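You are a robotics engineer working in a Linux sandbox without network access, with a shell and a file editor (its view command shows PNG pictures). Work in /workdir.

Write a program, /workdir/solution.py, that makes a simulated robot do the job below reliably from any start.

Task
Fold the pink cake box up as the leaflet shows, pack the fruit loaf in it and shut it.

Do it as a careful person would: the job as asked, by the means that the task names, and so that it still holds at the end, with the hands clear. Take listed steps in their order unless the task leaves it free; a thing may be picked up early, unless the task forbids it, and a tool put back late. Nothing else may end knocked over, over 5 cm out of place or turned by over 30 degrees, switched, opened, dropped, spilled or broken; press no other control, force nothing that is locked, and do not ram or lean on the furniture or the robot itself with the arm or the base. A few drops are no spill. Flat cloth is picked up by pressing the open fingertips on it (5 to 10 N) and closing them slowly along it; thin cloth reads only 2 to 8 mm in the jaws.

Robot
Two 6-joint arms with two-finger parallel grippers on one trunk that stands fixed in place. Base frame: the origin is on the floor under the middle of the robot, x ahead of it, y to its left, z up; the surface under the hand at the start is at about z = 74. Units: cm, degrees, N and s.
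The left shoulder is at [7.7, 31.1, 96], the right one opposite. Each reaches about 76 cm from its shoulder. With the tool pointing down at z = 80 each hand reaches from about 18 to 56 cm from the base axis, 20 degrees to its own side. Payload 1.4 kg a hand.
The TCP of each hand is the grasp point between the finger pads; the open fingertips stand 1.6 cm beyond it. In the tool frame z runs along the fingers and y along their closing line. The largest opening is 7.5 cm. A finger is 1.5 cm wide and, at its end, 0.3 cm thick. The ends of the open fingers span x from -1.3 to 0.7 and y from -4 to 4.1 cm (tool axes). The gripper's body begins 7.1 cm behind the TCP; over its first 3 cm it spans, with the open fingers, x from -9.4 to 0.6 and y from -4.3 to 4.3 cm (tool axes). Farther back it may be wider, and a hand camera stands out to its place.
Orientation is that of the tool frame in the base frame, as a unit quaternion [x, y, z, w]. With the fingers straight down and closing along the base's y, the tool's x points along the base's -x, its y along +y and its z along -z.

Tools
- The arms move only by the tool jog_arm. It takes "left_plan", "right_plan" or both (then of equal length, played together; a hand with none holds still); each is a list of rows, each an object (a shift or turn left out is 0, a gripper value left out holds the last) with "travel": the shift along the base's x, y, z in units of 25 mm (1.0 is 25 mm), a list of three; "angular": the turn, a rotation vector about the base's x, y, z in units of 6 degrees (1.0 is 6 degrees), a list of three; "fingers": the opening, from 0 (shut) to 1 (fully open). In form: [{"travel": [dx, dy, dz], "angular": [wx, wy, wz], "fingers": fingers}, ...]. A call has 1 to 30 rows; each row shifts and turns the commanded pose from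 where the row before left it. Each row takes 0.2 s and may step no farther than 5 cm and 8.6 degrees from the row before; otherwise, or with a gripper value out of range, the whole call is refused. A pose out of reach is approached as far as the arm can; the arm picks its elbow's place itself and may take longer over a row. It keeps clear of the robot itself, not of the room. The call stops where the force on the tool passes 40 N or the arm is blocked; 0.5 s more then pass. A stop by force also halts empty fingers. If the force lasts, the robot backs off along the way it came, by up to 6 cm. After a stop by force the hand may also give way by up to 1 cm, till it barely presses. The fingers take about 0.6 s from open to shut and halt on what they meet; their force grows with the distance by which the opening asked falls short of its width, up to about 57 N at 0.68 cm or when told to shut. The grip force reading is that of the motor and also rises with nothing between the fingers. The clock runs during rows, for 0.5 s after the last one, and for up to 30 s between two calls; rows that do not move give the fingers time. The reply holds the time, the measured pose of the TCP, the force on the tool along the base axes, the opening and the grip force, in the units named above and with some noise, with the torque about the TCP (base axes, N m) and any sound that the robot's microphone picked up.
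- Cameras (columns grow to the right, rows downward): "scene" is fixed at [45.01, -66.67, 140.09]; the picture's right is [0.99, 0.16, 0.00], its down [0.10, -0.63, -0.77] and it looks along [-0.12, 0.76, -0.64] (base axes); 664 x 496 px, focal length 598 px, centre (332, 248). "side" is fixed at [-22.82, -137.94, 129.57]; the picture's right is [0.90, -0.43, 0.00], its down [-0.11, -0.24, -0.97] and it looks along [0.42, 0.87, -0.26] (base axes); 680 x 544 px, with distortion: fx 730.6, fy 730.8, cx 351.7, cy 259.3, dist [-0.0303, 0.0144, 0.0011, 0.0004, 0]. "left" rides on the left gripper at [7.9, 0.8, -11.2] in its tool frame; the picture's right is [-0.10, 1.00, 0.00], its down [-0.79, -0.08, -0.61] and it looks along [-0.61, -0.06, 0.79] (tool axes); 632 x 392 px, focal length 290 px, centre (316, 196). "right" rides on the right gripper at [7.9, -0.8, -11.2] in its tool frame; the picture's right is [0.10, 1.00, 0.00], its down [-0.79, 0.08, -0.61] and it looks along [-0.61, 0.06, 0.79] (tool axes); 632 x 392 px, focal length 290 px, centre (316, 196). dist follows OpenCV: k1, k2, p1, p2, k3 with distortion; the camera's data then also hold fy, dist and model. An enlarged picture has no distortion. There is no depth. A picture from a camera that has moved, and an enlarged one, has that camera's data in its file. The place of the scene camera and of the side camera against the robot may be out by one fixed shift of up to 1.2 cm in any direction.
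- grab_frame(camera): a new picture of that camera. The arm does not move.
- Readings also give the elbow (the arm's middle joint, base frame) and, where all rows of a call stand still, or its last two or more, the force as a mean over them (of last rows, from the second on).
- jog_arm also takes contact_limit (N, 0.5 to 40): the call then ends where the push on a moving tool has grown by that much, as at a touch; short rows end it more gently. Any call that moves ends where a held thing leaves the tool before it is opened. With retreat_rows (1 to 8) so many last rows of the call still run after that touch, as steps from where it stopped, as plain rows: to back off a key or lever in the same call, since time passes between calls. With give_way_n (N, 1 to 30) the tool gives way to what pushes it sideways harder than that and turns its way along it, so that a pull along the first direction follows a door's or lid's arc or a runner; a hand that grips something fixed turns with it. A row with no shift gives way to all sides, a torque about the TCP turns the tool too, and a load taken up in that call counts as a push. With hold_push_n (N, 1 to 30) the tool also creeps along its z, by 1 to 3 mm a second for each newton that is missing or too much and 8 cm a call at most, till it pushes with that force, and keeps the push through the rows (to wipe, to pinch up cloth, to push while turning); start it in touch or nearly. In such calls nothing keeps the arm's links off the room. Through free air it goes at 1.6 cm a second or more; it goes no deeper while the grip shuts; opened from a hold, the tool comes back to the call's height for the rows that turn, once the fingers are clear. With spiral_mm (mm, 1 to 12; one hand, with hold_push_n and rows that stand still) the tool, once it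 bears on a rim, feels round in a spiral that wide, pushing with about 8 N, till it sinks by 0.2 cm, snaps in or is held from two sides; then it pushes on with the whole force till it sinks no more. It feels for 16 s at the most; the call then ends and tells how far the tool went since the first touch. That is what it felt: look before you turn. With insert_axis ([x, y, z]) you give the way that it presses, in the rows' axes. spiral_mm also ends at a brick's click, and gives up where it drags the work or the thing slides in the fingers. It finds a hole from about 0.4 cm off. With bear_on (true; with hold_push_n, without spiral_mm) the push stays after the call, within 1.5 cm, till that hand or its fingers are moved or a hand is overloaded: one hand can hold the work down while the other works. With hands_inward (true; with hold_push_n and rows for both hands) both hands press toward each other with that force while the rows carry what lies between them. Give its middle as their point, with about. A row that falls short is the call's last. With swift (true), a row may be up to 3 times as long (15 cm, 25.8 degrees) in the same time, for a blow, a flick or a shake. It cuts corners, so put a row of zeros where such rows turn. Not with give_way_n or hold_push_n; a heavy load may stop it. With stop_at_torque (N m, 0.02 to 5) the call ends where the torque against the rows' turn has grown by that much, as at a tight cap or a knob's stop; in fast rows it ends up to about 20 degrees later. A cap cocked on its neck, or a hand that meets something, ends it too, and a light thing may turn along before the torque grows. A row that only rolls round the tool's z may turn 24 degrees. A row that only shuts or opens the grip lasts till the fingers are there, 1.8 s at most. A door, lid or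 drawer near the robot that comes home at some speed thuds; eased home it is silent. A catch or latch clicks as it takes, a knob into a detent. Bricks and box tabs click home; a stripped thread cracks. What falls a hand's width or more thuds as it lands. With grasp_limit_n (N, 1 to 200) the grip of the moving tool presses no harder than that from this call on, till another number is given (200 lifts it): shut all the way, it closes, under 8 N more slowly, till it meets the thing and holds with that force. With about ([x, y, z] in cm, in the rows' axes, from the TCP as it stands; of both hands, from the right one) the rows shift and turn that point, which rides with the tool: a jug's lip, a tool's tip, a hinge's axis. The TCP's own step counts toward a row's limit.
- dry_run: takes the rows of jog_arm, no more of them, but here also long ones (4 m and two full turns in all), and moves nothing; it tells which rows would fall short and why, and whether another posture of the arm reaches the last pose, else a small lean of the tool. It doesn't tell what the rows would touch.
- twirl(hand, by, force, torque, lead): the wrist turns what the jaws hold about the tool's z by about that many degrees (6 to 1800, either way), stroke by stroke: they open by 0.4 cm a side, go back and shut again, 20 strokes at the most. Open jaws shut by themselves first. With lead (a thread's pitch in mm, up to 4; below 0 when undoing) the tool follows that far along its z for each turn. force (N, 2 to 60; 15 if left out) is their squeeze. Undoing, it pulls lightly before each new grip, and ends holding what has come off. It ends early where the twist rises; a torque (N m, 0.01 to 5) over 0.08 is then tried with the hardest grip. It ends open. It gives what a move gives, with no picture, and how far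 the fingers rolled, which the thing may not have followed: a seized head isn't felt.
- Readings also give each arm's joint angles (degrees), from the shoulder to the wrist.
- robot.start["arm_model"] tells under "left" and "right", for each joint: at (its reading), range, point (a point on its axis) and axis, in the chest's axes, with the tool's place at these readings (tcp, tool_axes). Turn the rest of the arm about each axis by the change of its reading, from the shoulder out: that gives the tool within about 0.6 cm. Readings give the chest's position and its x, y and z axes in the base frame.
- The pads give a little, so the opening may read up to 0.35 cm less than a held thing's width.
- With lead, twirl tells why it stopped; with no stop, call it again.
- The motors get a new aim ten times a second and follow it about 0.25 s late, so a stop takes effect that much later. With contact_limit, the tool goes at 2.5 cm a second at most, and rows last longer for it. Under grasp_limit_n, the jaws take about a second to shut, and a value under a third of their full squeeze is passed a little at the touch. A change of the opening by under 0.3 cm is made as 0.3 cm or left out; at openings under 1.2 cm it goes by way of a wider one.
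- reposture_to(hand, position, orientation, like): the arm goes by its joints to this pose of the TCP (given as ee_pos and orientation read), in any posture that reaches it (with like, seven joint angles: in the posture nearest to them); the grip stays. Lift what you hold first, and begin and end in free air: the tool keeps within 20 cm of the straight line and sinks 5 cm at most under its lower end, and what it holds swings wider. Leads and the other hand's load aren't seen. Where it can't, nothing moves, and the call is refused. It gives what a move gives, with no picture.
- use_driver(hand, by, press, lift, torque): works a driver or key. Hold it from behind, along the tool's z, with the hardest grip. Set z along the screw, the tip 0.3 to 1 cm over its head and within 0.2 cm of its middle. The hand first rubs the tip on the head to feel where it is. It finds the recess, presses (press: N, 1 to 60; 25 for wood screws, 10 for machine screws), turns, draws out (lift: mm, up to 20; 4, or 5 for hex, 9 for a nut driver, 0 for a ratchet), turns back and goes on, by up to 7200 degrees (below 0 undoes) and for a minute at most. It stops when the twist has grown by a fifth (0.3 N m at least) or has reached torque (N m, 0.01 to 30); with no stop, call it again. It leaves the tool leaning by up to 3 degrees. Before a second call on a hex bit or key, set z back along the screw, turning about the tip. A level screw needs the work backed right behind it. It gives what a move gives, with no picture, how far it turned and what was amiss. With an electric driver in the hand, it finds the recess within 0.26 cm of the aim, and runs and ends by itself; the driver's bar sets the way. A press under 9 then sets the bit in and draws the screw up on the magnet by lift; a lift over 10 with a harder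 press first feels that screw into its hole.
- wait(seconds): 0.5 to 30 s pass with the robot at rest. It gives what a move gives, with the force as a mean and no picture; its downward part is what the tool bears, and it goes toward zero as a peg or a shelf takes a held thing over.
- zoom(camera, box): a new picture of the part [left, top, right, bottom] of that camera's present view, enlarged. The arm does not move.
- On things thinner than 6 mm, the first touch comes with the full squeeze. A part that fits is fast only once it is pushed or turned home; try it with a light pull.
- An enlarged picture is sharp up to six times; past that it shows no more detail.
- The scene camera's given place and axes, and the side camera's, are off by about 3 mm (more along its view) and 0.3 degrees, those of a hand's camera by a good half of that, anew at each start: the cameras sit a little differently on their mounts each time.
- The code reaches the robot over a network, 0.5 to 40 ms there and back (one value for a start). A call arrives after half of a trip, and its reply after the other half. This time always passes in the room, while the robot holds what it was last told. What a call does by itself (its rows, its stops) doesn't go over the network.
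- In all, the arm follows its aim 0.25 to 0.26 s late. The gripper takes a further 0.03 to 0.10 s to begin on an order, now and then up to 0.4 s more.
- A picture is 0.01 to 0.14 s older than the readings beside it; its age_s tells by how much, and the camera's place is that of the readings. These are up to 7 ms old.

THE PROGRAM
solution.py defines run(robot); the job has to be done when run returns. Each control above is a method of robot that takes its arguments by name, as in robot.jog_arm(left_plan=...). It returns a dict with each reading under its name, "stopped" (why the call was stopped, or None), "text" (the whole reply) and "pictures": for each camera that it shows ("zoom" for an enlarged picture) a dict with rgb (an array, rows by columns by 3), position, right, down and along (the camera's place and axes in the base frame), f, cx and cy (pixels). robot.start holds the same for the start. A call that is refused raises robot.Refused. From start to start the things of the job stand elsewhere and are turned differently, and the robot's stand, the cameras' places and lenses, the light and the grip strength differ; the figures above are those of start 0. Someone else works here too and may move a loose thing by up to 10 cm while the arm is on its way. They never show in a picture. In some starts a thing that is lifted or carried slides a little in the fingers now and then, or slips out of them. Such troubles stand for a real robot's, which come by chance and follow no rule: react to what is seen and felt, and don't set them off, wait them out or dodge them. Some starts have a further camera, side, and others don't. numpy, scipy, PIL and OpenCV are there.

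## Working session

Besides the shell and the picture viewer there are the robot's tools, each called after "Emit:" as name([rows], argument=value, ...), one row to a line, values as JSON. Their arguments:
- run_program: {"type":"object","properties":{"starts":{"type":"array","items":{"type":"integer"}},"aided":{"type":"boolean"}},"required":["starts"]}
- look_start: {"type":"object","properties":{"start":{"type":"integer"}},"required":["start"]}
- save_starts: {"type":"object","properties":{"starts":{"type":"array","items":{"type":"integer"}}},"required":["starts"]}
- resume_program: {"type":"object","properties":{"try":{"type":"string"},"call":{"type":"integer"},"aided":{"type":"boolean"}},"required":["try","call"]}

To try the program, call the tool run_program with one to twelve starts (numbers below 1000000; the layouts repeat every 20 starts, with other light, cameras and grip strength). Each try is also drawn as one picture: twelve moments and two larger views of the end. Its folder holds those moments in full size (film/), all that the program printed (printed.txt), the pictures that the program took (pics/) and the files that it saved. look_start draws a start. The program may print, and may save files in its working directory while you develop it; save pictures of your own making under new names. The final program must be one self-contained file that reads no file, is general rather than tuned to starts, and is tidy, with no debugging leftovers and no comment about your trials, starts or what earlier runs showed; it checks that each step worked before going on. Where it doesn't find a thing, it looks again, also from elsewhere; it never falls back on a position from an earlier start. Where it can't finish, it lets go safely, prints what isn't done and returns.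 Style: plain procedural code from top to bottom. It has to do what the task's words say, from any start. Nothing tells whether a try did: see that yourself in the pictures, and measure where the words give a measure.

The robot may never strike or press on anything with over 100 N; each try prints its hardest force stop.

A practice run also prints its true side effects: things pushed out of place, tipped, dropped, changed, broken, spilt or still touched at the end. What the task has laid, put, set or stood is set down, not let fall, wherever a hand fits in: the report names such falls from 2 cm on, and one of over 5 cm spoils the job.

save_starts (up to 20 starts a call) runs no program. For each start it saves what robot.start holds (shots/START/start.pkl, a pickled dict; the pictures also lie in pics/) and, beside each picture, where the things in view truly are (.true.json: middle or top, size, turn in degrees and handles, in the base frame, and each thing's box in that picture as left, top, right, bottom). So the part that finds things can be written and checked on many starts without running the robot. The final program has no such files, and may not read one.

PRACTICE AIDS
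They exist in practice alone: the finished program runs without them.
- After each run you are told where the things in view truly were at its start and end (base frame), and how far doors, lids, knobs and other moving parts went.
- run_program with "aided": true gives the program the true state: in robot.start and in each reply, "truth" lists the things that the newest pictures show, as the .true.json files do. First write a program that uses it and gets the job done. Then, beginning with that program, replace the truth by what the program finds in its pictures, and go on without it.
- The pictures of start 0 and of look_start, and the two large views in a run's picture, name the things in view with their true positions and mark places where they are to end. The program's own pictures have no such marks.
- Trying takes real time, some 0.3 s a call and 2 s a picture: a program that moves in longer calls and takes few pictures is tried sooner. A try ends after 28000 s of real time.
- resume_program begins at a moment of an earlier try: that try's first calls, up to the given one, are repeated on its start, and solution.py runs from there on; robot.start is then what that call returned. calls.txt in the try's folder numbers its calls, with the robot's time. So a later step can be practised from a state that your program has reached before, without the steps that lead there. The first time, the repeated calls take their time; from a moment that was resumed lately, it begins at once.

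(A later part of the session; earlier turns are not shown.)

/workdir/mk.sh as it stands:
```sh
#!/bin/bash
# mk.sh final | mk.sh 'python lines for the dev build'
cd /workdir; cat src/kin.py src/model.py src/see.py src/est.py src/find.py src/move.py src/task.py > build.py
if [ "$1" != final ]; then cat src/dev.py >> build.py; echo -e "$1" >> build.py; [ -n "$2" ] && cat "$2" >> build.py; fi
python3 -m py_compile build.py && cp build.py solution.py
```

Emit:
run_program(starts=[13,16], aided=true)

```text
start 13: the program ran to its end; ended at 30 s after 25 calls; force stops 0; side effects: none; picture: runs/115_start13/film.png
truly, at the start (base frame, cm): pink cake box middle [40.8, 23.2, 74.1], turned 28.0 degrees; fruit loaf middle [42.0, -4.2, 75.5], turned -97.0 degrees; pink cake box inside top [40.7, 23.4, 74.3], turned 28.0 degrees; pink cake box left back ear middle [28.1, 25.2, 74.1], turned to 0.0 degrees (shut 90.0, open 0.0); pink cake box left lid wing middle [25.6, 32.5, 74.1], turned to 0.0 degrees (shut 90.0, open 0.0); pink cake box back wall middle [37.1, 30.1, 74.1], turned to -0.0 degrees (shut 90.0, open 0.0); pink cake box left side middle [31.8, 18.3, 74.1], turned to -0.0 degrees (shut 90.0, open 0.0); pink cake box lid middle [33.6, 36.5, 74.1], turned to -0.0 degrees (shut 90.0, open 0.0); pink cake box lid flap middle [30.4, 42.5, 74.1], turned to -0.0 degrees (shut 90.0, open 0.0); pink cake box left front ear middle [35.5, 11.5, 74.1], turned to -0.0 degrees (shut 90.0, open 0.0); pink cake box right lid wing middle [41.4, 41.0, 74.1], turned to 0.0 degrees (shut 90.0, open 0.0); pink cake box right back ear middle [46.2, 35.0, 74.1], turned to 0.0 degrees (shut 90.0, open 0.0); pink cake box front wall middle [44.6, 16.4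, 74.1], turned to -0.0 degrees (shut 90.0, open 0.0); pink cake box right side middle [49.9, 28.2, 74.1], turned to -0.0 degrees (shut 90.0, open 0.0); pink cake box wall top middle [46.0, 13.7, 74.1], turned to -0.0 degrees (shut 90.0, open 0.0); pink cake box inner wall middle [47.4, 11.1, 74.1], turned to 0.0 degrees (shut 90.0, open 0.0)
truly, at the end (base frame, cm): pink cake box middle [40.8, 23.2, 74.1], turned 28.0 degrees; fruit loaf middle [49.4, -25.4, 75.5], turned -180.0 degrees; pink cake box inside top [40.7, 23.4, 74.3], turned 28.0 degrees; pink cake box left back ear middle [28.1, 25.2, 74.1], turned to 0.0 degrees (shut 90.0, open 0.0); pink cake box left lid wing middle [25.6, 32.5, 74.1], turned to 0.0 degrees (shut 90.0, open 0.0); pink cake box back wall middle [37.1, 30.1, 74.1], turned to -0.0 degrees (shut 90.0, open 0.0); pink cake box left side middle [31.8, 18.3, 74.1], turned to -0.0 degrees (shut 90.0, open 0.0); pink cake box lid middle [33.6, 36.5, 74.1], turned to -0.0 degrees (shut 90.0, open 0.0); pink cake box lid flap middle [30.4, 42.5, 74.1], turned to -0.0 degrees (shut 90.0, open 0.0); pink cake box left front ear middle [35.5, 11.5, 74.1], turned to -0.0 degrees (shut 90.0, open 0.0); pink cake box right lid wing middle [41.4, 41.0, 74.1], turned to 0.0 degrees (shut 90.0, open 0.0); pink cake box right back ear middle [46.2, 35.0, 74.1], turned to 0.0 degrees (shut 90.0, open 0.0); pink cake box front wall middle [44.6, 16.4, 74.1], turned to -0.0 degrees (shut 90.0, open 0.0); pink cake box right side middle [49.9, 28.2, 74.1], turned to -0.0 degrees (shut 90.0, open 0.0); pink cake box wall top middle [46.0, 13.7, 74.1], turned to -0.0 degrees (shut 90.0, open 0.0); pink cake box inner wall middle [47.4, 11.1, 74.1], turned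 to 0.0 degrees (shut 90.0, open 0.0)
truly, parts that move: pink cake box left back ear turns from 90 (shut) to 0 (open) degrees: 0 at the start, 0 to 0 on the way, 0 at the end; pink cake box left lid wing turns from 90 (shut) to 0 (open) degrees: 0 at the start, 0 to 0 on the way, 0 at the end; pink cake box back wall turns from 90 (shut) to 0 (open) degrees: -0 at the start, -0 to -0 on the way, -0 at the end; pink cake box left side turns from 90 (shut) to 0 (open) degrees: -0 at the start, -0 to -0 on the way, -0 at the end; pink cake box lid turns from 90 (shut) to 0 (open) degrees: -0 at the start, -0 to -0 on the way, -0 at the end; pink cake box lid flap turns from 90 (shut) to 0 (open) degrees: -0 at the start, -0 to -0 on the way, -0 at the end; pink cake box left front ear turns from 90 (shut) to 0 (open) degrees: -0 at the start, -0 to -0 on the way, -0 at the end; pink cake box right lid wing turns from 90 (shut) to 0 (open) degrees: 0 at the start, 0 to 0 on the way, 0 at the end

start 16: the program ran to its end; ended at 30 s after 25 calls; force stops 0; side effects: none; picture: runs/115_start16/film.png
truly, at the start (base frame, cm): pink cake box middle [28.7, 17.2, 74.1], turned -23.0 degrees; fruit loaf middle [34.6, -8.3, 75.5], turned -3.0 degrees; pink cake box inside top [28.7, 17.4, 74.3], turned -23.0 degrees; pink cake box back wall middle [31.8, 24.4, 74.1], turned to -0.0 degrees (shut 90.0, open 0.0); pink cake box inner wall middle [23.2, 4.6, 74.1], turned to 0.0 degrees (shut 90.0, open 0.0); pink cake box lid middle [34.6, 31.1, 74.1], turned to -0.0 degrees (shut 90.0, open 0.0); pink cake box wall top middle [24.4, 7.3, 74.1], turned to -0.0 degrees (shut 90.0, open 0.0); pink cake box left back ear middle [22.3, 28.4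, 74.1], turned to 0.0 degrees (shut 90.0, open 0.0); pink cake box left lid wing middle [26.5, 34.9, 74.1], turned to 0.0 degrees (shut 90.0, open 0.0); pink cake box right back ear middle [41.2, 20.3, 74.1], turned to 0.0 degrees (shut 90.0, open 0.0); pink cake box right front ear middle [35.0, 6.0, 74.1], turned to -0.0 degrees (shut 90.0, open 0.0); pink cake box right lid wing middle [43.0, 27.8, 74.1], turned to 0.0 degrees (shut 90.0, open 0.0); pink cake box left side middle [19.2, 21.3, 74.1], turned to -0.0 degrees (shut 90.0, open 0.0); pink cake box front wall middle [25.6, 10.1, 74.1], turned to -0.0 degrees (shut 90.0, open 0.0); pink cake box right side middle [38.1, 13.2, 74.1], turned to -0.0 degrees (shut 90.0, open 0.0); pink cake box lid flap middle [37.4, 37.4, 74.1], turned to -0.0 degrees (shut 90.0, open 0.0)
truly, at the end (base frame, cm): pink cake box middle [28.7, 17.2, 74.1], turned -23.0 degrees; fruit loaf middle [50.0, -26.2, 75.5], turned 0.0 degrees; pink cake box inside top [28.7, 17.4, 74.3], turned -23.0 degrees; pink cake box back wall middle [31.8, 24.4, 74.1], turned to -0.0 degrees (shut 90.0, open 0.0); pink cake box lid middle [34.6, 31.1, 74.1], turned to -0.0 degrees (shut 90.0, open 0.0); pink cake box left back ear middle [22.3, 28.4, 74.1], turned to 0.0 degrees (shut 90.0, open 0.0); pink cake box left lid wing middle [26.5, 34.9, 74.1], turned to 0.0 degrees (shut 90.0, open 0.0); pink cake box right back ear middle [41.2, 20.3, 74.1], turned to 0.0 degrees (shut 90.0, open 0.0); pink cake box right lid wing middle [43.0, 27.8, 74.1], turned to 0.0 degrees (shut 90.0, open 0.0); pink cake box left side middle [19.2, 21.3, 74.1], turned to -0.0 degrees (shut 90.0, open 0.0); pink cake box right side middle [38.1, 13.2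, 74.1], turned to -0.0 degrees (shut 90.0, open 0.0); pink cake box lid flap middle [37.4, 37.4, 74.1], turned to -0.0 degrees (shut 90.0, open 0.0); pink cake box front wall middle [25.6, 10.1, 74.1], turned to -0.0 degrees (shut 90.0, open 0.0); pink cake box left front ear middle [16.1, 14.2, 74.1], turned to -0.0 degrees (shut 90.0, open 0.0); pink cake box wall top middle [24.4, 7.3, 74.1], turned to -0.0 degrees (shut 90.0, open 0.0); pink cake box right front ear middle [35.0, 6.0, 74.1], turned to -0.0 degrees (shut 90.0, open 0.0)
truly, parts that move: pink cake box back wall turns from 90 (shut) to 0 (open) degrees: -0 at the start, -0 to -0 on the way, -0 at the end; pink cake box inner wall turns from 90 (shut) to 0 (open) degrees: 0 at the start, 0 to 0 on the way, 0 at the end; pink cake box lid turns from 90 (shut) to 0 (open) degrees: -0 at the start, -0 to -0 on the way, -0 at the end; pink cake box wall top turns from 90 (shut) to 0 (open) degrees: -0 at the start, -0 to -0 on the way, -0 at the end; pink cake box left back ear turns from 90 (shut) to 0 (open) degrees: 0 at the start, 0 to 0 on the way, 0 at the end; pink cake box left lid wing turns from 90 (shut) to 0 (open) degrees: 0 at the start, 0 to 0 on the way, 0 at the end; pink cake box right back ear turns from 90 (shut) to 0 (open) degrees: 0 at the start, 0 to 0 on the way, 0 at the end; pink cake box right front ear turns from 90 (shut) to 0 (open) degrees: -0 at the start, -0 to -0 on the way, -0 at the end
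```

```bash
cd /workdir && ./mk.sh final && md5sum solution.py && cp solution.py old/solution_116.py && rm -rf old/src_116 && cp -r src old/src_116 && python3 -m pyflakes solution.py 2>/dev/null | head
```

```text
c4fdae5a81c1fd4339caa15c6665c5aa  solution.py
```

Emit:
run_program(starts=[130,131,132,133,134,135,136,137,138,139,140,141])

```text
start 130: the program ran to its end; ended at 737 s after 447 calls; force stops 0; side effects: none; picture: runs/116_start130/film.png
truly, at the start (base frame, cm): pink cake box middle [42.2, 12.1, 74.1], turned -116.0 degrees; fruit loaf middle [39.1, -9.3, 75.5], turned -171.0 degrees; pink cake box inside top [42.4, 12.0, 74.3], turned -116.0 degrees; pink cake box left front ear middle [39.7, 24.7, 74.1], turned to -0.0 degrees (shut 90.0, open 0.0); pink cake box front wall middle [35.2, 15.5, 74.1], turned to -0.0 degrees (shut 90.0, open 0.0); pink cake box wall top middle [32.5, 16.8, 74.1], turned to -0.0 degrees (shut 90.0, open 0.0); pink cake box left side middle [46.7, 21.4, 74.1], turned to -0.0 degrees (shut 90.0, open 0.0); pink cake box inner wall middle [29.8, 18.0, 74.1], turned to 0.0 degrees (shut 90.0, open 0.0); pink cake box left back ear middle [53.7, 18.0, 74.1], turned to 0.0 degrees (shut 90.0, open 0.0); pink cake box back wall middle [49.3, 8.7, 74.1], turned to -0.0 degrees (shut 90.0, open 0.0); pink cake box right front ear middle [30.7, 6.1, 74.1], turned to -0.0 degrees (shut 90.0, open 0.0); pink cake box right side middle [37.7, 2.8, 74.1], turned to -0.0 degrees (shut 90.0, open 0.0); pink cake box right back ear middle [44.7, -0.6, 74.1], turned to 0.0 degrees (shut 90.0, open 0.0); pink cake box left lid wing middle [59.9, 13.5, 74.1], turned to 0.0 degrees (shut 90.0, open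 0.0); pink cake box lid middle [55.8, 5.5, 74.1], turned to -0.0 degrees (shut 90.0, open 0.0); pink cake box right lid wing middle [52.1, -2.7, 74.1], turned to 0.0 degrees (shut 90.0, open 0.0)
truly, at the end (base frame, cm): pink cake box middle [33.2, -3.1, 74.1], turned -2.0 degrees; pink cake box wall top middle [33.0, -7.9, 79.5], turned to 89.0 degrees (shut 90.0, open 0.0); pink cake box front wall middle [33.0, -8.3, 76.8], turned to 89.5 degrees (shut 90.0, open 0.0); pink cake box inner wall middle [33.0, -7.6, 76.8], turned to 90.2 degrees (shut 90.0, open 0.0); pink cake box lid flap middle [33.0, -7.1, 77.1], turned to 86.5 degrees (shut 90.0, open 0.0); pink cake box left side middle [25.5, -2.8, 76.8], turned to 89.7 degrees (shut 90.0, open 0.0); pink cake box lid middle [33.2, -2.4, 79.4], turned to 93.2 degrees (shut 90.0, open 0.0); pink cake box left lid wing middle [26.0, -2.3, 77.6], turned to 91.0 degrees (shut 90.0, open 0.0); pink cake box right side middle [40.8, -3.4, 76.8], turned to 89.7 degrees (shut 90.0, open 0.0); pink cake box left back ear middle [28.7, 1.9, 76.8], turned to 89.5 degrees (shut 90.0, open 0.0); pink cake box back wall middle [33.4, 2.2, 76.8], turned to 87.7 degrees (shut 90.0, open 0.0)
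truly, parts that move: pink cake box left front ear turns from 90 (shut) to 0 (open) degrees: -0 at the start, -21.3 to 144.5 on the way, 89.6 at the end; pink cake box front wall turns from 90 (shut) to 0 (open) degrees: -0 at the start, -1.5 to 91.3 on the way, 89.5 at the end; pink cake box wall top turns from 90 (shut) to 0 (open) degrees: -0 at the start, -0 to 97.7 on the way, 89 at the end; pink cake box left side turns from 90 (shut) to 0 (open) degrees: -0 at the start, -0 to 143.9 on the way, 89.7 at the end; pink cake box inner wall turns from 90 (shut) to 0 (open) degrees: 0 at the start, 0 to 108.3 on the way, 90.2 at the end; pink cake box left back ear turns from 90 (shut) to 0 (open) degrees: 0 at the start, -21.3 to 154 on the way, 89.5 at the end; pink cake box back wall turns from 90 (shut) to 0 (open) degrees: -0 at the start, -0.2 to 90.5 on the way, 87.7 at the end; pink cake box right front ear turns from 90 (shut) to 0 (open) degrees: -0 at the start, -23.7 to 147.2 on the way, 89.6 at the end
The box is folded, packed and shut.

start 131: the program ran to its end; ended at 767 s after 484 calls; force stops 0; side effects: none; picture: runs/116_start131/film.png
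truly, at the start (base frame, cm): pink cake box middle [35.8, 15.4, 74.1], turned -114.0 degrees; fruit loaf middle [37.1, -12.5, 75.5], turned -129.0 degrees; pink cake box inside top [36.0, 15.3, 74.3], turned -114.0 degrees; pink cake box front wall middle [28.7, 18.6, 74.1], turned to -0.0 degrees (shut 90.0, open 0.0); pink cake box left front ear middle [33.0, 28.0, 74.1], turned to -0.0 degrees (shut 90.0, open 0.0); pink cake box wall top middle [26.0, 19.8, 74.1], turned to -0.0 degrees (shut 90.0, open 0.0); pink cake box left side middle [40.1, 24.8, 74.1], turned to -0.0 degrees (shut 90.0, open 0.0); pink cake box inner wall middle [23.3, 21.1, 74.1], turned to -0.0 degrees (shut 90.0, open 0.0); pink cake box back wall middle [43.0, 12.2, 74.1], turned to -0.0 degrees (shut 90.0, open 0.0); pink cake box left back ear middle [47.1, 21.6, 74.1], turned to 0.0 degrees (shut 90.0, open 0.0); pink cake box right front ear middle [24.5, 9.2, 74.1], turned to -0.0 degrees (shut 90.0, open 0.0); pink cake box right side middle [31.6, 6.0, 74.1], turned to -0.0 degrees (shut 90.0, open 0.0); pink cake box right back ear middle [38.6, 2.8, 74.1], turned to 0.0 degrees (shut 90.0, open 0.0); pink cake box lid middle [49.6, 9.1, 74.1], turned to -0.0 degrees (shut 90.0, open 0.0); pink cake box left lid wing middle [53.5, 17.2, 74.1], turned to 0.0 degrees (shut 90.0, open 0.0); pink cake box right lid wing middle [46.1, 0.9, 74.1], turned to 0.0 degrees (shut 90.0, open 0.0)
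truly, at the end (base frame, cm): pink cake box middle [32.5, -2.2, 74.1], turned -3.0 degrees; fruit loaf middle [32.1, -2.3, 75.8], turned 178.0 degrees; pink cake box wall top middle [32.2, -7.1, 79.4], turned to 92.0 degrees (shut 90.0, open 0.0); pink cake box front wall middle [32.2, -7.4, 76.8], turned to 89.5 degrees (shut 90.0, open 0.0); pink cake box inner wall middle [32.2, -6.7, 76.8], turned to 87.2 degrees (shut 90.0, open 0.0); pink cake box lid flap middle [32.3, -6.2, 77.1], turned to 86.2 degrees (shut 90.0, open 0.0); pink cake box left side middle [24.9, -1.8, 76.8], turned to 90.0 degrees (shut 90.0, open 0.0); pink cake box lid middle [32.5, -1.5, 79.4], turned to 93.5 degrees (shut 90.0, open 0.0); pink cake box left lid wing middle [25.3, -1.3, 77.6], turned to 90.1 degrees (shut 90.0, open 0.0); pink cake box right side middle [40.1, -2.6, 76.8], turned to 89.9 degrees (shut 90.0, open 0.0); pink cake box right lid wing middle [39.7, -2.1, 77.6], turned to 91.5 degrees (shut 90.0, open 0.0); pink cake box left back ear middle [28.0, 2.9, 76.8], turned to 89.5 degrees (shut 90.0, open 0.0); pink cake box back wall middle [32.8, 3.0, 76.8], turned to 87.7 degrees (shut 90.0, open 0.0); pink cake box right back ear middle [37.5, 2.4, 76.8], turned to 89.5 degrees (shut 90.0, open 0.0)
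truly, parts that move: pink cake box front wall turns from 90 (shut) to 0 (open) degrees: -0 at the start, -0.9 to 90.6 on the way, 89.5 at the end; pink cake box left front ear turns from 90 (shut) to 0 (open) degrees: -0 at the start, -26.8 to 145.6 on the way, 89.6 at the end; pink cake box wall top turns from 90 (shut) to 0 (open) degrees: -0 at the start, -0 to 97.6 on the way, 92 at the end; pink cake box left side turns from 90 (shut) to 0 (open) degrees: -0 at the start, -0 to 145.9 on the way, 90 at the end; pink cake box inner wall turns from 90 (shut) to 0 (open) degrees: -0 at the start, -0 to 108.5 on the way, 87.2 at the end; pink cake box back wall turns from 90 (shut) to 0 (open) degrees: -0 at the start, -0.3 to 90.5 on the way, 87.7 at the end; pink cake box left back ear turns from 90 (shut) to 0 (open) degrees: 0 at the start, -26.8 to 151.7 on the way, 89.5 at the end; pink cake box right front ear turns from 90 (shut) to 0 (open) degrees: -0 at the start, -26.3 to 149.3 on the way, 89.6 at the end
The box is folded, packed and shut.

start 132: the program ran to its end; ended at 719 s after 446 calls; force stops 0; side effects: none; picture: runs/116_start132/film.png
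truly, at the start (base frame, cm): pink cake box middle [33.1, 9.8, 74.1], turned -123.0 degrees; fruit loaf middle [35.7, -21.8, 75.5], turned -139.0 degrees; pink cake box inside top [33.2, 9.7, 74.3], turned -123.0 degrees; pink cake box right back ear middle [34.0, -3.1, 74.1], turned to 0.0 degrees (shut 90.0, open 0.0); pink cake box right lid wing middle [41.1, -6.1, 74.1], turned to 0.0 degrees (shut 90.0, open 0.0); pink cake box front wall middle [26.5, 14.0, 74.1], turned to -0.0 degrees (shut 90.0, open 0.0); pink cake box right side middle [27.5, 1.1, 74.1], turned to -0.0 degrees (shut 90.0, open 0.0); pink cake box wall top middle [24.0, 15.6, 74.1], turned to -0.0 degrees (shut 90.0, open 0.0); pink cake box left side middle [38.7, 18.4, 74.1], turned to -0.0 degrees (shut 90.0, open 0.0); pink cake box back wall middle [39.7, 5.5, 74.1], turned to -0.0 degrees (shut 90.0, open 0.0); pink cake box left front ear middle [32.2, 22.6, 74.1], turned to -0.0 degrees (shut 90.0, open 0.0); pink cake box inner wall middle [21.5, 17.2, 74.1], turned to -0.0 degrees (shut 90.0, open 0.0); pink cake box right front ear middle [21.0, 5.3, 74.1], turned to -0.0 degrees (shut 90.0, open 0.0); pink cake box left back ear middle [45.2, 14.2, 74.1], turned to 0.0 degrees (shut 90.0, open 0.0); pink cake box lid middle [45.8, 1.6, 74.1], turned to -0.0 degrees (shut 90.0, open 0.0); pink cake box left lid wing middle [50.9, 9.0, 74.1], turned to 0.0 degrees (shut 90.0, open 0.0)
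truly, at the end (base frame, cm): pink cake box middle [33.4, -2.1, 74.1], turned -3.0 degrees; fruit loaf middle [33.3, -2.2, 75.8], turned 177.0 degrees; pink cake box front wall middle [33.2, -7.3, 76.8], turned to 89.5 degrees (shut 90.0, open 0.0); pink cake box wall top middle [33.2, -7.0, 79.5], turned to 90.1 degrees (shut 90.0, open 0.0); pink cake box inner wall middle [33.2, -6.6, 76.8], turned to 89.1 degrees (shut 90.0, open 0.0); pink cake box lid flap middle [33.2, -6.2, 77.0], turned to 86.0 degrees (shut 90.0, open 0.0); pink cake box left side middle [25.8, -1.7, 76.8], turned to 89.9 degrees (shut 90.0, open 0.0); pink cake box lid middle [33.5, -1.4, 79.3], turned to 93.7 degrees (shut 90.0, open 0.0); pink cake box left lid wing middle [26.3, -1.2, 77.5], turned to 90.2 degrees (shut 90.0, open 0.0); pink cake box right side middle [41.1, -2.6, 76.8], turned to 89.9 degrees (shut 90.0, open 0.0); pink cake box left back ear middle [29.0, 3.0, 76.8], turned to 89.5 degrees (shut 90.0, open 0.0); pink cake box back wall middle [33.7, 3.1, 76.8], turned to 87.7 degrees (shut 90.0, open 0.0); pink cake box right back ear middle [38.4, 2.4, 76.8], turned to 89.5 degrees (shut 90.0, open 0.0); cake box leaflet middle [60.4, 37.4, 87.3], turned -102.0 degrees
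truly, parts that move: pink cake box right back ear turns from 90 (shut) to 0 (open) degrees: 0 at the start, -24.9 to 148.4 on the way, 89.5 at the end; pink cake box right lid wing turns from 90 (shut) to 0 (open) degrees: 0 at the start, 0 to 157.5 on the way, 92 at the end; pink cake box front wall turns from 90 (shut) to 0 (open) degrees: -0 at the start, -1.1 to 90.7 on the way, 89.5 at the end; pink cake box right side turns from 90 (shut) to 0 (open) degrees: -0 at the start, -0 to 145.2 on the way, 89.9 at the end; pink cake box wall top turns from 90 (shut) to 0 (open) degrees: -0 at the start, -0 to 97.6 on the way, 90.1 at the end; pink cake box left side turns from 90 (shut) to 0 (open) degrees: -0 at the start, -0 to 144 on the way, 89.9 at the end; pink cake box back wall turns from 90 (shut) to 0 (open) degrees: -0 at the start, -0.3 to 90.5 on the way, 87.7 at the end; pink cake box left front ear turns from 90 (shut) to 0 (open) degrees: -0 at the start, -21.7 to 147.7 on the way, 89.6 at the end
The box is folded, packed and shut.

start 133: the program ran to its end; ended at 887 s after 537 calls; force stops 1, the hardest at 40 N; side effects: none; picture: runs/116_start133/film.png
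truly, at the start (base frame, cm): pink cake box middle [40.8, 23.2, 74.1], turned 28.0 degrees; fruit loaf middle [42.0, -4.2, 75.5], turned -97.0 degrees; pink cake box inside top [40.7, 23.4, 74.3], turned 28.0 degrees; pink cake box left lid wing middle [25.6, 32.5, 74.1], turned to 0.0 degrees (shut 90.0, open 0.0); pink cake box left back ear middle [28.1, 25.2, 74.1], turned to 0.0 degrees (shut 90.0, open 0.0); pink cake box lid middle [33.6, 36.5, 74.1], turned to -0.0 degrees (shut 90.0, open 0.0); pink cake box back wall middle [37.1, 30.1, 74.1], turned to -0.0 degrees (shut 90.0, open 0.0); pink cake box left side middle [31.8, 18.3, 74.1], turned to -0.0 degrees (shut 90.0, open 0.0); pink cake box lid flap middle [30.4, 42.5, 74.1], turned to -0.0 degrees (shut 90.0, open 0.0); pink cake box right lid wing middle [41.4, 41.0, 74.1], turned to 0.0 degrees (shut 90.0, open 0.0); pink cake box right back ear middle [46.2, 35.0, 74.1], turned to 0.0 degrees (shut 90.0, open 0.0); pink cake box left front ear middle [35.5, 11.5, 74.1], turned to -0.0 degrees (shut 90.0, open 0.0); pink cake box front wall middle [44.6, 16.4, 74.1], turned to -0.0 degrees (shut 90.0, open 0.0); pink cake box right side middle [49.9, 28.2, 74.1], turned to -0.0 degrees (shut 90.0, open 0.0); pink cake box wall top middle [46.0, 13.7, 74.1], turned to -0.0 degrees (shut 90.0, open 0.0); pink cake box inner wall middle [47.4, 11.1, 74.1], turned to 0.0 degrees (shut 90.0, open 0.0)
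truly, at the end (base frame, cm): pink cake box middle [33.5, -2.4, 74.1], turned -3.0 degrees; fruit loaf middle [33.4, -2.4, 75.8], turned 176.0 degrees; pink cake box wall top middle [33.2, -7.2, 79.5], turned to 86.8 degrees (shut 90.0, open 0.0); pink cake box front wall middle [33.2, -7.6, 76.8], turned to 89.5 degrees (shut 90.0, open 0.0); pink cake box inner wall middle [33.2, -6.8, 76.9], turned to 92.4 degrees (shut 90.0, open 0.0); pink cake box lid flap middle [33.2, -6.4, 77.2], turned to 86.8 degrees (shut 90.0, open 0.0); pink cake box left side middle [25.8, -1.9, 76.8], turned to 89.7 degrees (shut 90.0, open 0.0); pink cake box left lid wing middle [26.4, -1.5, 77.6], turned to 91.8 degrees (shut 90.0, open 0.0); pink cake box lid middle [33.5, -1.7, 79.4], turned to 93.0 degrees (shut 90.0, open 0.0); pink cake box right side middle [41.1, -2.8, 76.8], turned to 89.7 degrees (shut 90.0, open 0.0); pink cake box right lid wing middle [40.6, -2.3, 77.6], turned to 92.1 degrees (shut 90.0, open 0.0); pink cake box left back ear middle [29.0, 2.7, 76.8], turned to 89.5 degrees (shut 90.0, open 0.0); pink cake box back wall middle [33.8, 2.9, 76.8], turned to 87.6 degrees (shut 90.0, open 0.0); pink cake box right back ear middle [38.5, 2.2, 76.8], turned to 89.5 degrees (shut 90.0, open 0.0)
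truly, parts that move: pink cake box left lid wing turns from 90 (shut) to 0 (open) degrees: 0 at the start, 0 to 155.5 on the way, 91.8 at the end; pink cake box left back ear turns from 90 (shut) to 0 (open) degrees: 0 at the start, -27.9 to 154.1 on the way, 89.5 at the end; pink cake box lid turns from 90 (shut) to 0 (open) degrees: -0 at the start, -1.2 to 93.6 on the way, 93 at the end; pink cake box back wall turns from 90 (shut) to 0 (open) degrees: -0 at the start, -0.3 to 90.5 on the way, 87.6 at the end; pink cake box left side turns from 90 (shut) to 0 (open) degrees: -0 at the start, -0 to 146.7 on the way, 89.7 at the end; pink cake box lid flap turns from 90 (shut) to 0 (open) degrees: -0 at the start, -17 to 122.2 on the way, 86.8 at the end; pink cake box right lid wing turns from 90 (shut) to 0 (open) degrees: 0 at the start, 0 to 156.8 on the way, 92.1 at the end; pink cake box right back ear turns from 90 (shut) to 0 (open) degrees: 0 at the start, -23 to 149 on the way, 89.5 at the end
The box is folded, packed and shut.

start 134: the program ran to its end; ended at 763 s after 465 calls; force stops 0; side effects: none; picture: runs/116_start134/film.png
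truly, at the start (base frame, cm): pink cake box middle [36.1, 15.7, 74.1], turned -2.0 degrees; fruit loaf middle [31.9, -8.1, 75.5], turned 22.0 degrees; pink cake box inside top [36.1, 15.9, 74.3], turned -2.0 degrees; pink cake box back wall middle [36.4, 23.5, 74.1], turned to -0.0 degrees (shut 90.0, open 0.0); pink cake box left back ear middle [26.1, 23.9, 74.1], turned to 0.0 degrees (shut 90.0, open 0.0); pink cake box lid middle [36.7, 30.8, 74.1], turned to -0.0 degrees (shut 90.0, open 0.0); pink cake box left side middle [25.8, 16.1, 74.1], turned to -0.0 degrees (shut 90.0, open 0.0); pink cake box left lid wing middle [27.7, 31.4, 74.1], turned to 0.0 degrees (shut 90.0, open 0.0); pink cake box right back ear middle [46.7, 23.1, 74.1], turned to 0.0 degrees (shut 90.0, open 0.0); pink cake box front wall middle [35.8, 7.9, 74.1], turned to -0.0 degrees (shut 90.0, open 0.0); pink cake box right lid wing middle [45.7, 30.7, 74.1], turned to 0.0 degrees (shut 90.0, open 0.0); pink cake box lid flap middle [36.9, 37.7, 74.1], turned to -0.0 degrees (shut 90.0, open 0.0); pink cake box right side middle [46.4, 15.3, 74.1], turned to -0.0 degrees (shut 90.0, open 0.0); pink cake box left front ear middle [25.5, 8.4, 74.1], turned to -0.0 degrees (shut 90.0, open 0.0); pink cake box wall top middle [35.7, 4.9, 74.1], turned to -0.0 degrees (shut 90.0, open 0.0); pink cake box right front ear middle [46.1, 7.6, 74.1], turned to -0.0 degrees (shut 90.0, open 0.0)
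truly, at the end (base frame, cm): pink cake box middle [33.5, -2.8, 74.1], turned -3.0 degrees; fruit loaf middle [33.4, -2.8, 75.8], turned -3.0 degrees; pink cake box wall top middle [33.2, -7.6, 79.5], turned to 83.1 degrees (shut 90.0, open 0.0); pink cake box front wall middle [33.2, -8.0, 76.8], turned to 89.5 degrees (shut 90.0, open 0.0); pink cake box inner wall middle [33.2, -7.2, 76.9], turned to 96.1 degrees (shut 90.0, open 0.0); pink cake box lid flap middle [33.2, -6.8, 77.1], turned to 86.6 degrees (shut 90.0, open 0.0); pink cake box left side middle [25.8, -2.4, 76.8], turned to 89.7 degrees (shut 90.0, open 0.0); pink cake box lid middle [33.5, -2.1, 79.4], turned to 93.2 degrees (shut 90.0, open 0.0); pink cake box left lid wing middle [26.3, -1.9, 77.6], turned to 91.6 degrees (shut 90.0, open 0.0); pink cake box right side middle [41.1, -3.2, 76.8], turned to 89.7 degrees (shut 90.0, open 0.0); pink cake box left back ear middle [29.0, 2.3, 76.8], turned to 89.5 degrees (shut 90.0, open 0.0); pink cake box back wall middle [33.7, 2.5, 76.8], turned to 87.7 degrees (shut 90.0, open 0.0)
truly, parts that move: pink cake box back wall turns from 90 (shut) to 0 (open) degrees: -0 at the start, -0.3 to 90.5 on the way, 87.7 at the end; pink cake box left back ear turns from 90 (shut) to 0 (open) degrees: 0 at the start, -20.7 to 154.9 on the way, 89.5 at the end; pink cake box lid turns from 90 (shut) to 0 (open) degrees: -0 at the start, -2.1 to 93.6 on the way, 93.2 at the end; pink cake box left side turns from 90 (shut) to 0 (open) degrees: -0 at the start, -0 to 143.7 on the way, 89.7 at the end; pink cake box left lid wing turns from 90 (shut) to 0 (open) degrees: 0 at the start, 0 to 155.9 on the way, 91.6 at the end; pink cake box right back ear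 turns from 90 (shut) to 0 (open) degrees: 0 at the start, -21.4 to 154.4 on the way, 89.5 at the end; pink cake box front wall turns from 90 (shut) to 0 (open) degrees: -0 at the start, -0.7 to 91.1 on the way, 89.5 at the end; pink cake box right lid wing turns from 90 (shut) to 0 (open) degrees: 0 at the start, 0 to 157.1 on the way, 91.9 at the end
The box is folded, packed and shut.

start 135: the program ran to its end; ended at 754 s after 465 calls; force stops 0; side effects: none; picture: runs/116_start135/film.png
truly, at the start (base frame, cm): pink cake box middle [30.6, 15.3, 74.1], turned -166.0 degrees; fruit loaf middle [34.6, -16.1, 75.5], turned -110.0 degrees; pink cake box inside top [30.7, 15.1, 74.3], turned -166.0 degrees; pink cake box left front ear middle [38.8, 25.3, 74.1], turned to -0.0 degrees (shut 90.0, open 0.0); pink cake box wall top middle [28.0, 25.8, 74.1], turned to -0.0 degrees (shut 90.0, open 0.0); pink cake box left side middle [40.6, 17.8, 74.1], turned to -0.0 degrees (shut 90.0, open 0.0); pink cake box front wall middle [28.8, 22.9, 74.1], turned to -0.0 degrees (shut 90.0, open 0.0); pink cake box inner wall middle [27.3, 28.7, 74.1], turned to 0.0 degrees (shut 90.0, open 0.0); pink cake box right lid wing middle [25.6, -1.8, 74.1], turned to 0.0 degrees (shut 90.0, open 0.0); pink cake box lid flap middle [35.9, -6.0, 74.1], turned to -0.0 degrees (shut 90.0, open 0.0); pink cake box lid middle [34.3, 0.6, 74.1], turned to -0.0 degrees (shut 90.0, open 0.0); pink cake box right back ear middle [22.5, 5.3, 74.1], turned to 0.0 degrees (shut 90.0, open 0.0); pink cake box left back ear middle [42.5, 10.2, 74.1], turned to 0.0 degrees (shut 90.0, open 0.0); pink cake box back wall middle [32.5, 7.7, 74.1], turned to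 -0.0 degrees (shut 90.0, open 0.0); pink cake box right front ear middle [18.8, 20.3, 74.1], turned to -0.0 degrees (shut 90.0, open 0.0); cake box leaflet middle [62.8, 39.8, 87.3], turned -83.0 degrees
truly, at the end (base frame, cm): pink cake box middle [33.0, -2.0, 74.1], turned -5.0 degrees; fruit loaf middle [32.2, -2.0, 75.8], turned 174.0 degrees; pink cake box front wall middle [32.6, -7.2, 76.8], turned to 89.6 degrees (shut 90.0, open 0.0); pink cake box wall top middle [32.6, -6.8, 79.5], turned to 80.0 degrees (shut 90.0, open 0.0); pink cake box inner wall middle [32.6, -6.5, 76.9], turned to 99.1 degrees (shut 90.0, open 0.0); pink cake box lid flap middle [32.7, -6.0, 77.0], turned to 86.2 degrees (shut 90.0, open 0.0); pink cake box left side middle [25.4, -1.4, 76.8], turned to 89.8 degrees (shut 90.0, open 0.0); pink cake box lid middle [33.1, -1.3, 79.3], turned to 93.6 degrees (shut 90.0, open 0.0); pink cake box left lid wing middle [25.9, -0.9, 77.5], turned to 90.2 degrees (shut 90.0, open 0.0); pink cake box right side middle [40.6, -2.6, 76.8], turned to 89.8 degrees (shut 90.0, open 0.0); pink cake box left back ear middle [28.7, 3.2, 76.8], turned to 89.5 degrees (shut 90.0, open 0.0); pink cake box back wall middle [33.4, 3.2, 76.8], turned to 87.7 degrees (shut 90.0, open 0.0); pink cake box right back ear middle [38.1, 2.4, 76.8], turned to 89.5 degrees (shut 90.0, open 0.0)
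truly, parts that move: pink cake box left front ear turns from 90 (shut) to 0 (open) degrees: -0 at the start, -21.1 to 147.6 on the way, 89.6 at the end; pink cake box wall top turns from 90 (shut) to 0 (open) degrees: -0 at the start, -0.1 to 97.5 on the way, 80 at the end; pink cake box left side turns from 90 (shut) to 0 (open) degrees: -0 at the start, -0 to 143.8 on the way, 89.8 at the end; pink cake box front wall turns from 90 (shut) to 0 (open) degrees: -0 at the start, -0.1 to 90.7 on the way, 89.6 at the end; pink cake box inner wall turns from 90 (shut) to 0 (open) degrees: 0 at the start, 0 to 108.2 on the way, 99.1 at the end; pink cake box right lid wing turns from 90 (shut) to 0 (open) degrees: 0 at the start, 0 to 157.1 on the way, 91.6 at the end; pink cake box lid flap turns from 90 (shut) to 0 (open) degrees: -0 at the start, -18.4 to 111 on the way, 86.2 at the end; pink cake box lid turns from 90 (shut) to 0 (open) degrees: -0 at the start, -1.8 to 93.6 on the way, 93.6 at the end
The box is folded, packed and shut.

start 136: the program ran to its end; ended at 787 s after 500 calls; force stops 1, the hardest at 40 N; side effects: none; picture: runs/116_start136/film.png
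truly, at the start (base frame, cm): pink cake box middle [28.7, 17.2, 74.1], turned -23.0 degrees; fruit loaf middle [34.6, -8.3, 75.5], turned -3.0 degrees; pink cake box inside top [28.7, 17.4, 74.3], turned -23.0 degrees; pink cake box back wall middle [31.8, 24.4, 74.1], turned to -0.0 degrees (shut 90.0, open 0.0); pink cake box lid middle [34.6, 31.1, 74.1], turned to -0.0 degrees (shut 90.0, open 0.0); pink cake box left back ear middle [22.3, 28.4, 74.1], turned to 0.0 degrees (shut 90.0, open 0.0); pink cake box left lid wing middle [26.5, 34.9, 74.1], turned to 0.0 degrees (shut 90.0, open 0.0); pink cake box right back ear middle [41.2, 20.3, 74.1], turned to 0.0 degrees (shut 90.0, open 0.0); pink cake box left side middle [19.2, 21.3, 74.1], turned to -0.0 degrees (shut 90.0, open 0.0); pink cake box right lid wing middle [43.0, 27.8, 74.1], turned to 0.0 degrees (shut 90.0, open 0.0); pink cake box lid flap middle [37.4, 37.4, 74.1], turned to -0.0 degrees (shut 90.0, open 0.0); pink cake box right side middle [38.1, 13.2, 74.1], turned to -0.0 degrees (shut 90.0, open 0.0); pink cake box front wall middle [25.6, 10.1, 74.1], turned to -0.0 degrees (shut 90.0, open 0.0); pink cake box left front ear middle [16.1, 14.2, 74.1], turned to -0.0 degrees (shut 90.0, open 0.0); pink cake box wall top middle [24.4, 7.3, 74.1], turned to -0.0 degrees (shut 90.0, open 0.0); pink cake box right front ear middle [35.0, 6.0, 74.1], turned to -0.0 degrees (shut 90.0, open 0.0)
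truly, at the end (base frame, cm): pink cake box middle [31.9, -2.1, 74.1], turned -3.0 degrees; fruit loaf middle [31.8, -1.9, 75.8], turned -3.0 degrees; pink cake box inside top [31.9, -1.9, 74.3], turned -3.0 degrees; pink cake box front wall middle [31.6, -7.3, 76.8], turned to 89.5 degrees (shut 90.0, open 0.0); pink cake box wall top middle [31.7, -7.0, 79.4], turned to 91.4 degrees (shut 90.0, open 0.0); pink cake box inner wall middle [31.7, -6.6, 76.8], turned to 87.8 degrees (shut 90.0, open 0.0); pink cake box lid flap middle [31.7, -6.1, 77.1], turned to 86.6 degrees (shut 90.0, open 0.0); pink cake box left side middle [24.3, -1.7, 76.8], turned to 89.9 degrees (shut 90.0, open 0.0); pink cake box lid middle [31.9, -1.4, 79.4], turned to 93.2 degrees (shut 90.0, open 0.0); pink cake box left lid wing middle [24.8, -1.2, 77.6], turned to 90.7 degrees (shut 90.0, open 0.0); pink cake box right side middle [39.6, -2.5, 76.8], turned to 89.8 degrees (shut 90.0, open 0.0); pink cake box right lid wing middle [39.1, -2.0, 77.6], turned to 91.2 degrees (shut 90.0, open 0.0); pink cake box left back ear middle [27.4, 3.0, 76.8], turned to 89.6 degrees (shut 90.0, open 0.0); pink cake box back wall middle [32.2, 3.1, 76.8], turned to 87.7 degrees (shut 90.0, open 0.0)
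truly, parts that move: pink cake box back wall turns from 90 (shut) to 0 (open) degrees: -0 at the start, -0.3 to 90.5 on the way, 87.7 at the end; pink cake box lid turns from 90 (shut) to 0 (open) degrees: -0 at the start, -2.6 to 93.6 on the way, 93.2 at the end; pink cake box left back ear turns from 90 (shut) to 0 (open) degrees: 0 at the start, -25.5 to 157.9 on the way, 89.6 at the end; pink cake box left lid wing turns from 90 (shut) to 0 (open) degrees: 0 at the start, 0 to 155.2 on the way, 90.7 at the end; pink cake box right back ear turns from 90 (shut) to 0 (open) degrees: 0 at the start, -24.7 to 148.6 on the way, 89.5 at the end; pink cake box left side turns from 90 (shut) to 0 (open) degrees: -0 at the start, -0 to 145.4 on the way, 89.9 at the end; pink cake box right lid wing turns from 90 (shut) to 0 (open) degrees: 0 at the start, 0 to 156 on the way, 91.2 at the end; pink cake box lid flap turns from 90 (shut) to 0 (open) degrees: -0 at the start, -18 to 116.9 on the way, 86.6 at the end
The box is folded, packed and shut.

start 137: the program ran to its end; ended at 725 s after 445 calls; force stops 0; side effects: none; picture: runs/116_start137/film.png
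truly, at the start (base frame, cm): pink cake box middle [37.4, 1.9, 74.1], turned -100.0 degrees; fruit loaf middle [40.1, -21.6, 75.5], turned -105.0 degrees; pink cake box inside top [37.5, 1.9, 74.3], turned -100.0 degrees; pink cake box left front ear middle [31.6, 13.4, 74.1], turned to -0.0 degrees (shut 90.0, open 0.0); pink cake box left side middle [39.2, 12.1, 74.1], turned to -0.0 degrees (shut 90.0, open 0.0); pink cake box front wall middle [29.7, 3.3, 74.1], turned to -0.0 degrees (shut 90.0, open 0.0); pink cake box wall top middle [26.7, 3.8, 74.1], turned to -0.0 degrees (shut 90.0, open 0.0); pink cake box inner wall middle [23.8, 4.3, 74.1], turned to -0.0 degrees (shut 90.0, open 0.0); pink cake box left back ear middle [46.8, 10.7, 74.1], turned to 0.0 degrees (shut 90.0, open 0.0); pink cake box back wall middle [45.1, 0.5, 74.1], turned to -0.0 degrees (shut 90.0, open 0.0); pink cake box right front ear middle [27.9, -6.9, 74.1], turned to -0.0 degrees (shut 90.0, open 0.0); pink cake box right side middle [35.6, -8.2, 74.1], turned to -0.0 degrees (shut 90.0, open 0.0); pink cake box right back ear middle [43.2, -9.6, 74.1], turned to 0.0 degrees (shut 90.0, open 0.0); pink cake box left lid wing middle [54.1, 8.1, 74.1], turned to 0.0 degrees (shut 90.0, open 0.0); pink cake box lid middle [52.3, -0.8, 74.1], turned to -0.0 degrees (shut 90.0, open 0.0); pink cake box right lid wing middle [50.9, -9.7, 74.1], turned to 0.0 degrees (shut 90.0, open 0.0)
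truly, at the end (base frame, cm): pink cake box middle [32.5, -2.5, 74.1], turned -5.0 degrees; fruit loaf middle [32.3, -2.7, 75.8], turned 175.0 degrees; pink cake box inside top [32.5, -2.4, 74.3], turned -5.0 degrees; pink cake box front wall middle [32.1, -7.7, 76.8], turned to 89.5 degrees (shut 90.0, open 0.0); pink cake box wall top middle [32.1, -7.4, 79.5], turned to 87.8 degrees (shut 90.0, open 0.0); pink cake box inner wall middle [32.1, -7.0, 76.9], turned to 91.4 degrees (shut 90.0, open 0.0); pink cake box lid flap middle [32.2, -6.5, 77.1], turned to 86.4 degrees (shut 90.0, open 0.0); pink cake box left side middle [24.9, -1.9, 76.8], turned to 89.7 degrees (shut 90.0, open 0.0); pink cake box lid middle [32.6, -1.8, 79.4], turned to 93.3 degrees (shut 90.0, open 0.0); pink cake box left lid wing middle [25.4, -1.4, 77.6], turned to 91.3 degrees (shut 90.0, open 0.0); pink cake box right side middle [40.1, -3.1, 76.8], turned to 89.7 degrees (shut 90.0, open 0.0); pink cake box right lid wing middle [39.7, -2.6, 77.6], turned to 91.3 degrees (shut 90.0, open 0.0); pink cake box left back ear middle [28.2, 2.7, 76.8], turned to 89.5 degrees (shut 90.0, open 0.0); pink cake box back wall middle [32.9, 2.7, 76.8], turned to 87.7 degrees (shut 90.0, open 0.0); pink cake box right back ear middle [37.6, 1.9, 76.8], turned to 89.5 degrees (shut 90.0, open 0.0)
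truly, parts that move: pink cake box left front ear turns from 90 (shut) to 0 (open) degrees: -0 at the start, -24.2 to 147.3 on the way, 89.6 at the end; pink cake box left side turns from 90 (shut) to 0 (open) degrees: -0 at the start, -0 to 144.9 on the way, 89.7 at the end; pink cake box front wall turns from 90 (shut) to 0 (open) degrees: -0 at the start, -1.7 to 90.6 on the way, 89.5 at the end; pink cake box wall top turns from 90 (shut) to 0 (open) degrees: -0 at the start, -0 to 97.4 on the way, 87.8 at the end; pink cake box inner wall turns from 90 (shut) to 0 (open) degrees: -0 at the start, -0 to 109.9 on the way, 91.4 at the end; pink cake box left back ear turns from 90 (shut) to 0 (open) degrees: 0 at the start, -24.1 to 157.1 on the way, 89.5 at the end; pink cake box back wall turns from 90 (shut) to 0 (open) degrees: -0 at the start, -0.2 to 90.5 on the way, 87.7 at the end; pink cake box right front ear turns from 90 (shut) to 0 (open) degrees: -0 at the start, -23.3 to 148.9 on the way, 89.6 at the end
The box is folded, packed and shut.

start 138: the program ran to its end; ended at 771 s after 471 calls; force stops 0; side effects: none; picture: runs/116_start138/film.png
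truly, at the start (base frame, cm): pink cake box middle [41.0, 21.3, 74.1], turned 1.0 degrees; fruit loaf middle [41.2, -5.2, 75.5], turned 126.0 degrees; pink cake box inside top [41.0, 21.5, 74.3], turned 1.0 degrees; pink cake box left lid wing middle [31.7, 36.5, 74.1], turned to 0.0 degrees (shut 90.0, open 0.0); pink cake box lid middle [40.7, 36.4, 74.1], turned to -0.0 degrees (shut 90.0, open 0.0); pink cake box left back ear middle [30.5, 28.8, 74.1], turned to 0.0 degrees (shut 90.0, open 0.0); pink cake box lid flap middle [40.5, 43.2, 74.1], turned to -0.0 degrees (shut 90.0, open 0.0); pink cake box back wall middle [40.8, 29.1, 74.1], turned to -0.0 degrees (shut 90.0, open 0.0); pink cake box left side middle [30.7, 21.1, 74.1], turned to -0.0 degrees (shut 90.0, open 0.0); pink cake box right lid wing middle [49.7, 36.8, 74.1], turned to 0.0 degrees (shut 90.0, open 0.0); pink cake box right back ear middle [51.1, 29.3, 74.1], turned to 0.0 degrees (shut 90.0, open 0.0); pink cake box left front ear middle [30.8, 13.3, 74.1], turned to -0.0 degrees (shut 90.0, open 0.0); pink cake box right side middle [51.3, 21.5, 74.1], turned to -0.0 degrees (shut 90.0, open 0.0); pink cake box front wall middle [41.1, 13.5, 74.1], turned to -0.0 degrees (shut 90.0, open 0.0); pink cake box wall top middle [41.2, 10.5, 74.1], turned to -0.0 degrees (shut 90.0, open 0.0); pink cake box right front ear middle [51.4, 13.8, 74.1], turned to -0.0 degrees (shut 90.0, open 0.0)
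truly, at the end (base frame, cm): pink cake box middle [34.1, -2.7, 74.1], turned -3.0 degrees; fruit loaf middle [33.9, -2.4, 75.8], turned 178.0 degrees; pink cake box front wall middle [33.8, -7.9, 76.8], turned to 89.5 degrees (shut 90.0, open 0.0); pink cake box wall top middle [33.8, -7.6, 79.5], turned to 90.0 degrees (shut 90.0, open 0.0); pink cake box inner wall middle [33.9, -7.2, 76.8], turned to 89.2 degrees (shut 90.0, open 0.0); pink cake box lid flap middle [33.9, -6.7, 77.1], turned to 86.2 degrees (shut 90.0, open 0.0); pink cake box left side middle [26.4, -2.4, 76.8], turned to 90.0 degrees (shut 90.0, open 0.0); pink cake box lid middle [34.1, -2.0, 79.3], turned to 93.5 degrees (shut 90.0, open 0.0); pink cake box left lid wing middle [26.9, -1.9, 77.5], turned to 90.9 degrees (shut 90.0, open 0.0); pink cake box right side middle [41.7, -3.1, 76.8], turned to 89.9 degrees (shut 90.0, open 0.0); pink cake box left back ear middle [29.6, 2.3, 76.8], turned to 89.5 degrees (shut 90.0, open 0.0); pink cake box back wall middle [34.3, 2.6, 76.8], turned to 87.7 degrees (shut 90.0, open 0.0); pink cake box right back ear middle [39.0, 1.9, 76.8], turned to 89.5 degrees (shut 90.0, open 0.0)
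truly, parts that move: pink cake box left lid wing turns from 90 (shut) to 0 (open) degrees: 0 at the start, 0 to 155.4 on the way, 90.9 at the end; pink cake box lid turns from 90 (shut) to 0 (open) degrees: -0 at the start, -1.3 to 94.8 on the way, 93.5 at the end; pink cake box left back ear turns from 90 (shut) to 0 (open) degrees: 0 at the start, -24.5 to 156.8 on the way, 89.5 at the end; pink cake box lid flap turns from 90 (shut) to 0 (open) degrees: -0 at the start, -17.1 to 115.1 on the way, 86.2 at the end; pink cake box back wall turns from 90 (shut) to 0 (open) degrees: -0 at the start, -0.2 to 90.5 on the way, 87.7 at the end; pink cake box left side turns from 90 (shut) to 0 (open) degrees: -0 at the start, -0 to 145.1 on the way, 90 at the end; pink cake box right lid wing turns from 90 (shut) to 0 (open) degrees: 0 at the start, 0 to 157.3 on the way, 91.9 at the end; pink cake box right back ear turns from 90 (shut) to 0 (open) degrees: 0 at the start, -26.7 to 144.9 on the way, 89.5 at the end
The box is folded, packed and shut.

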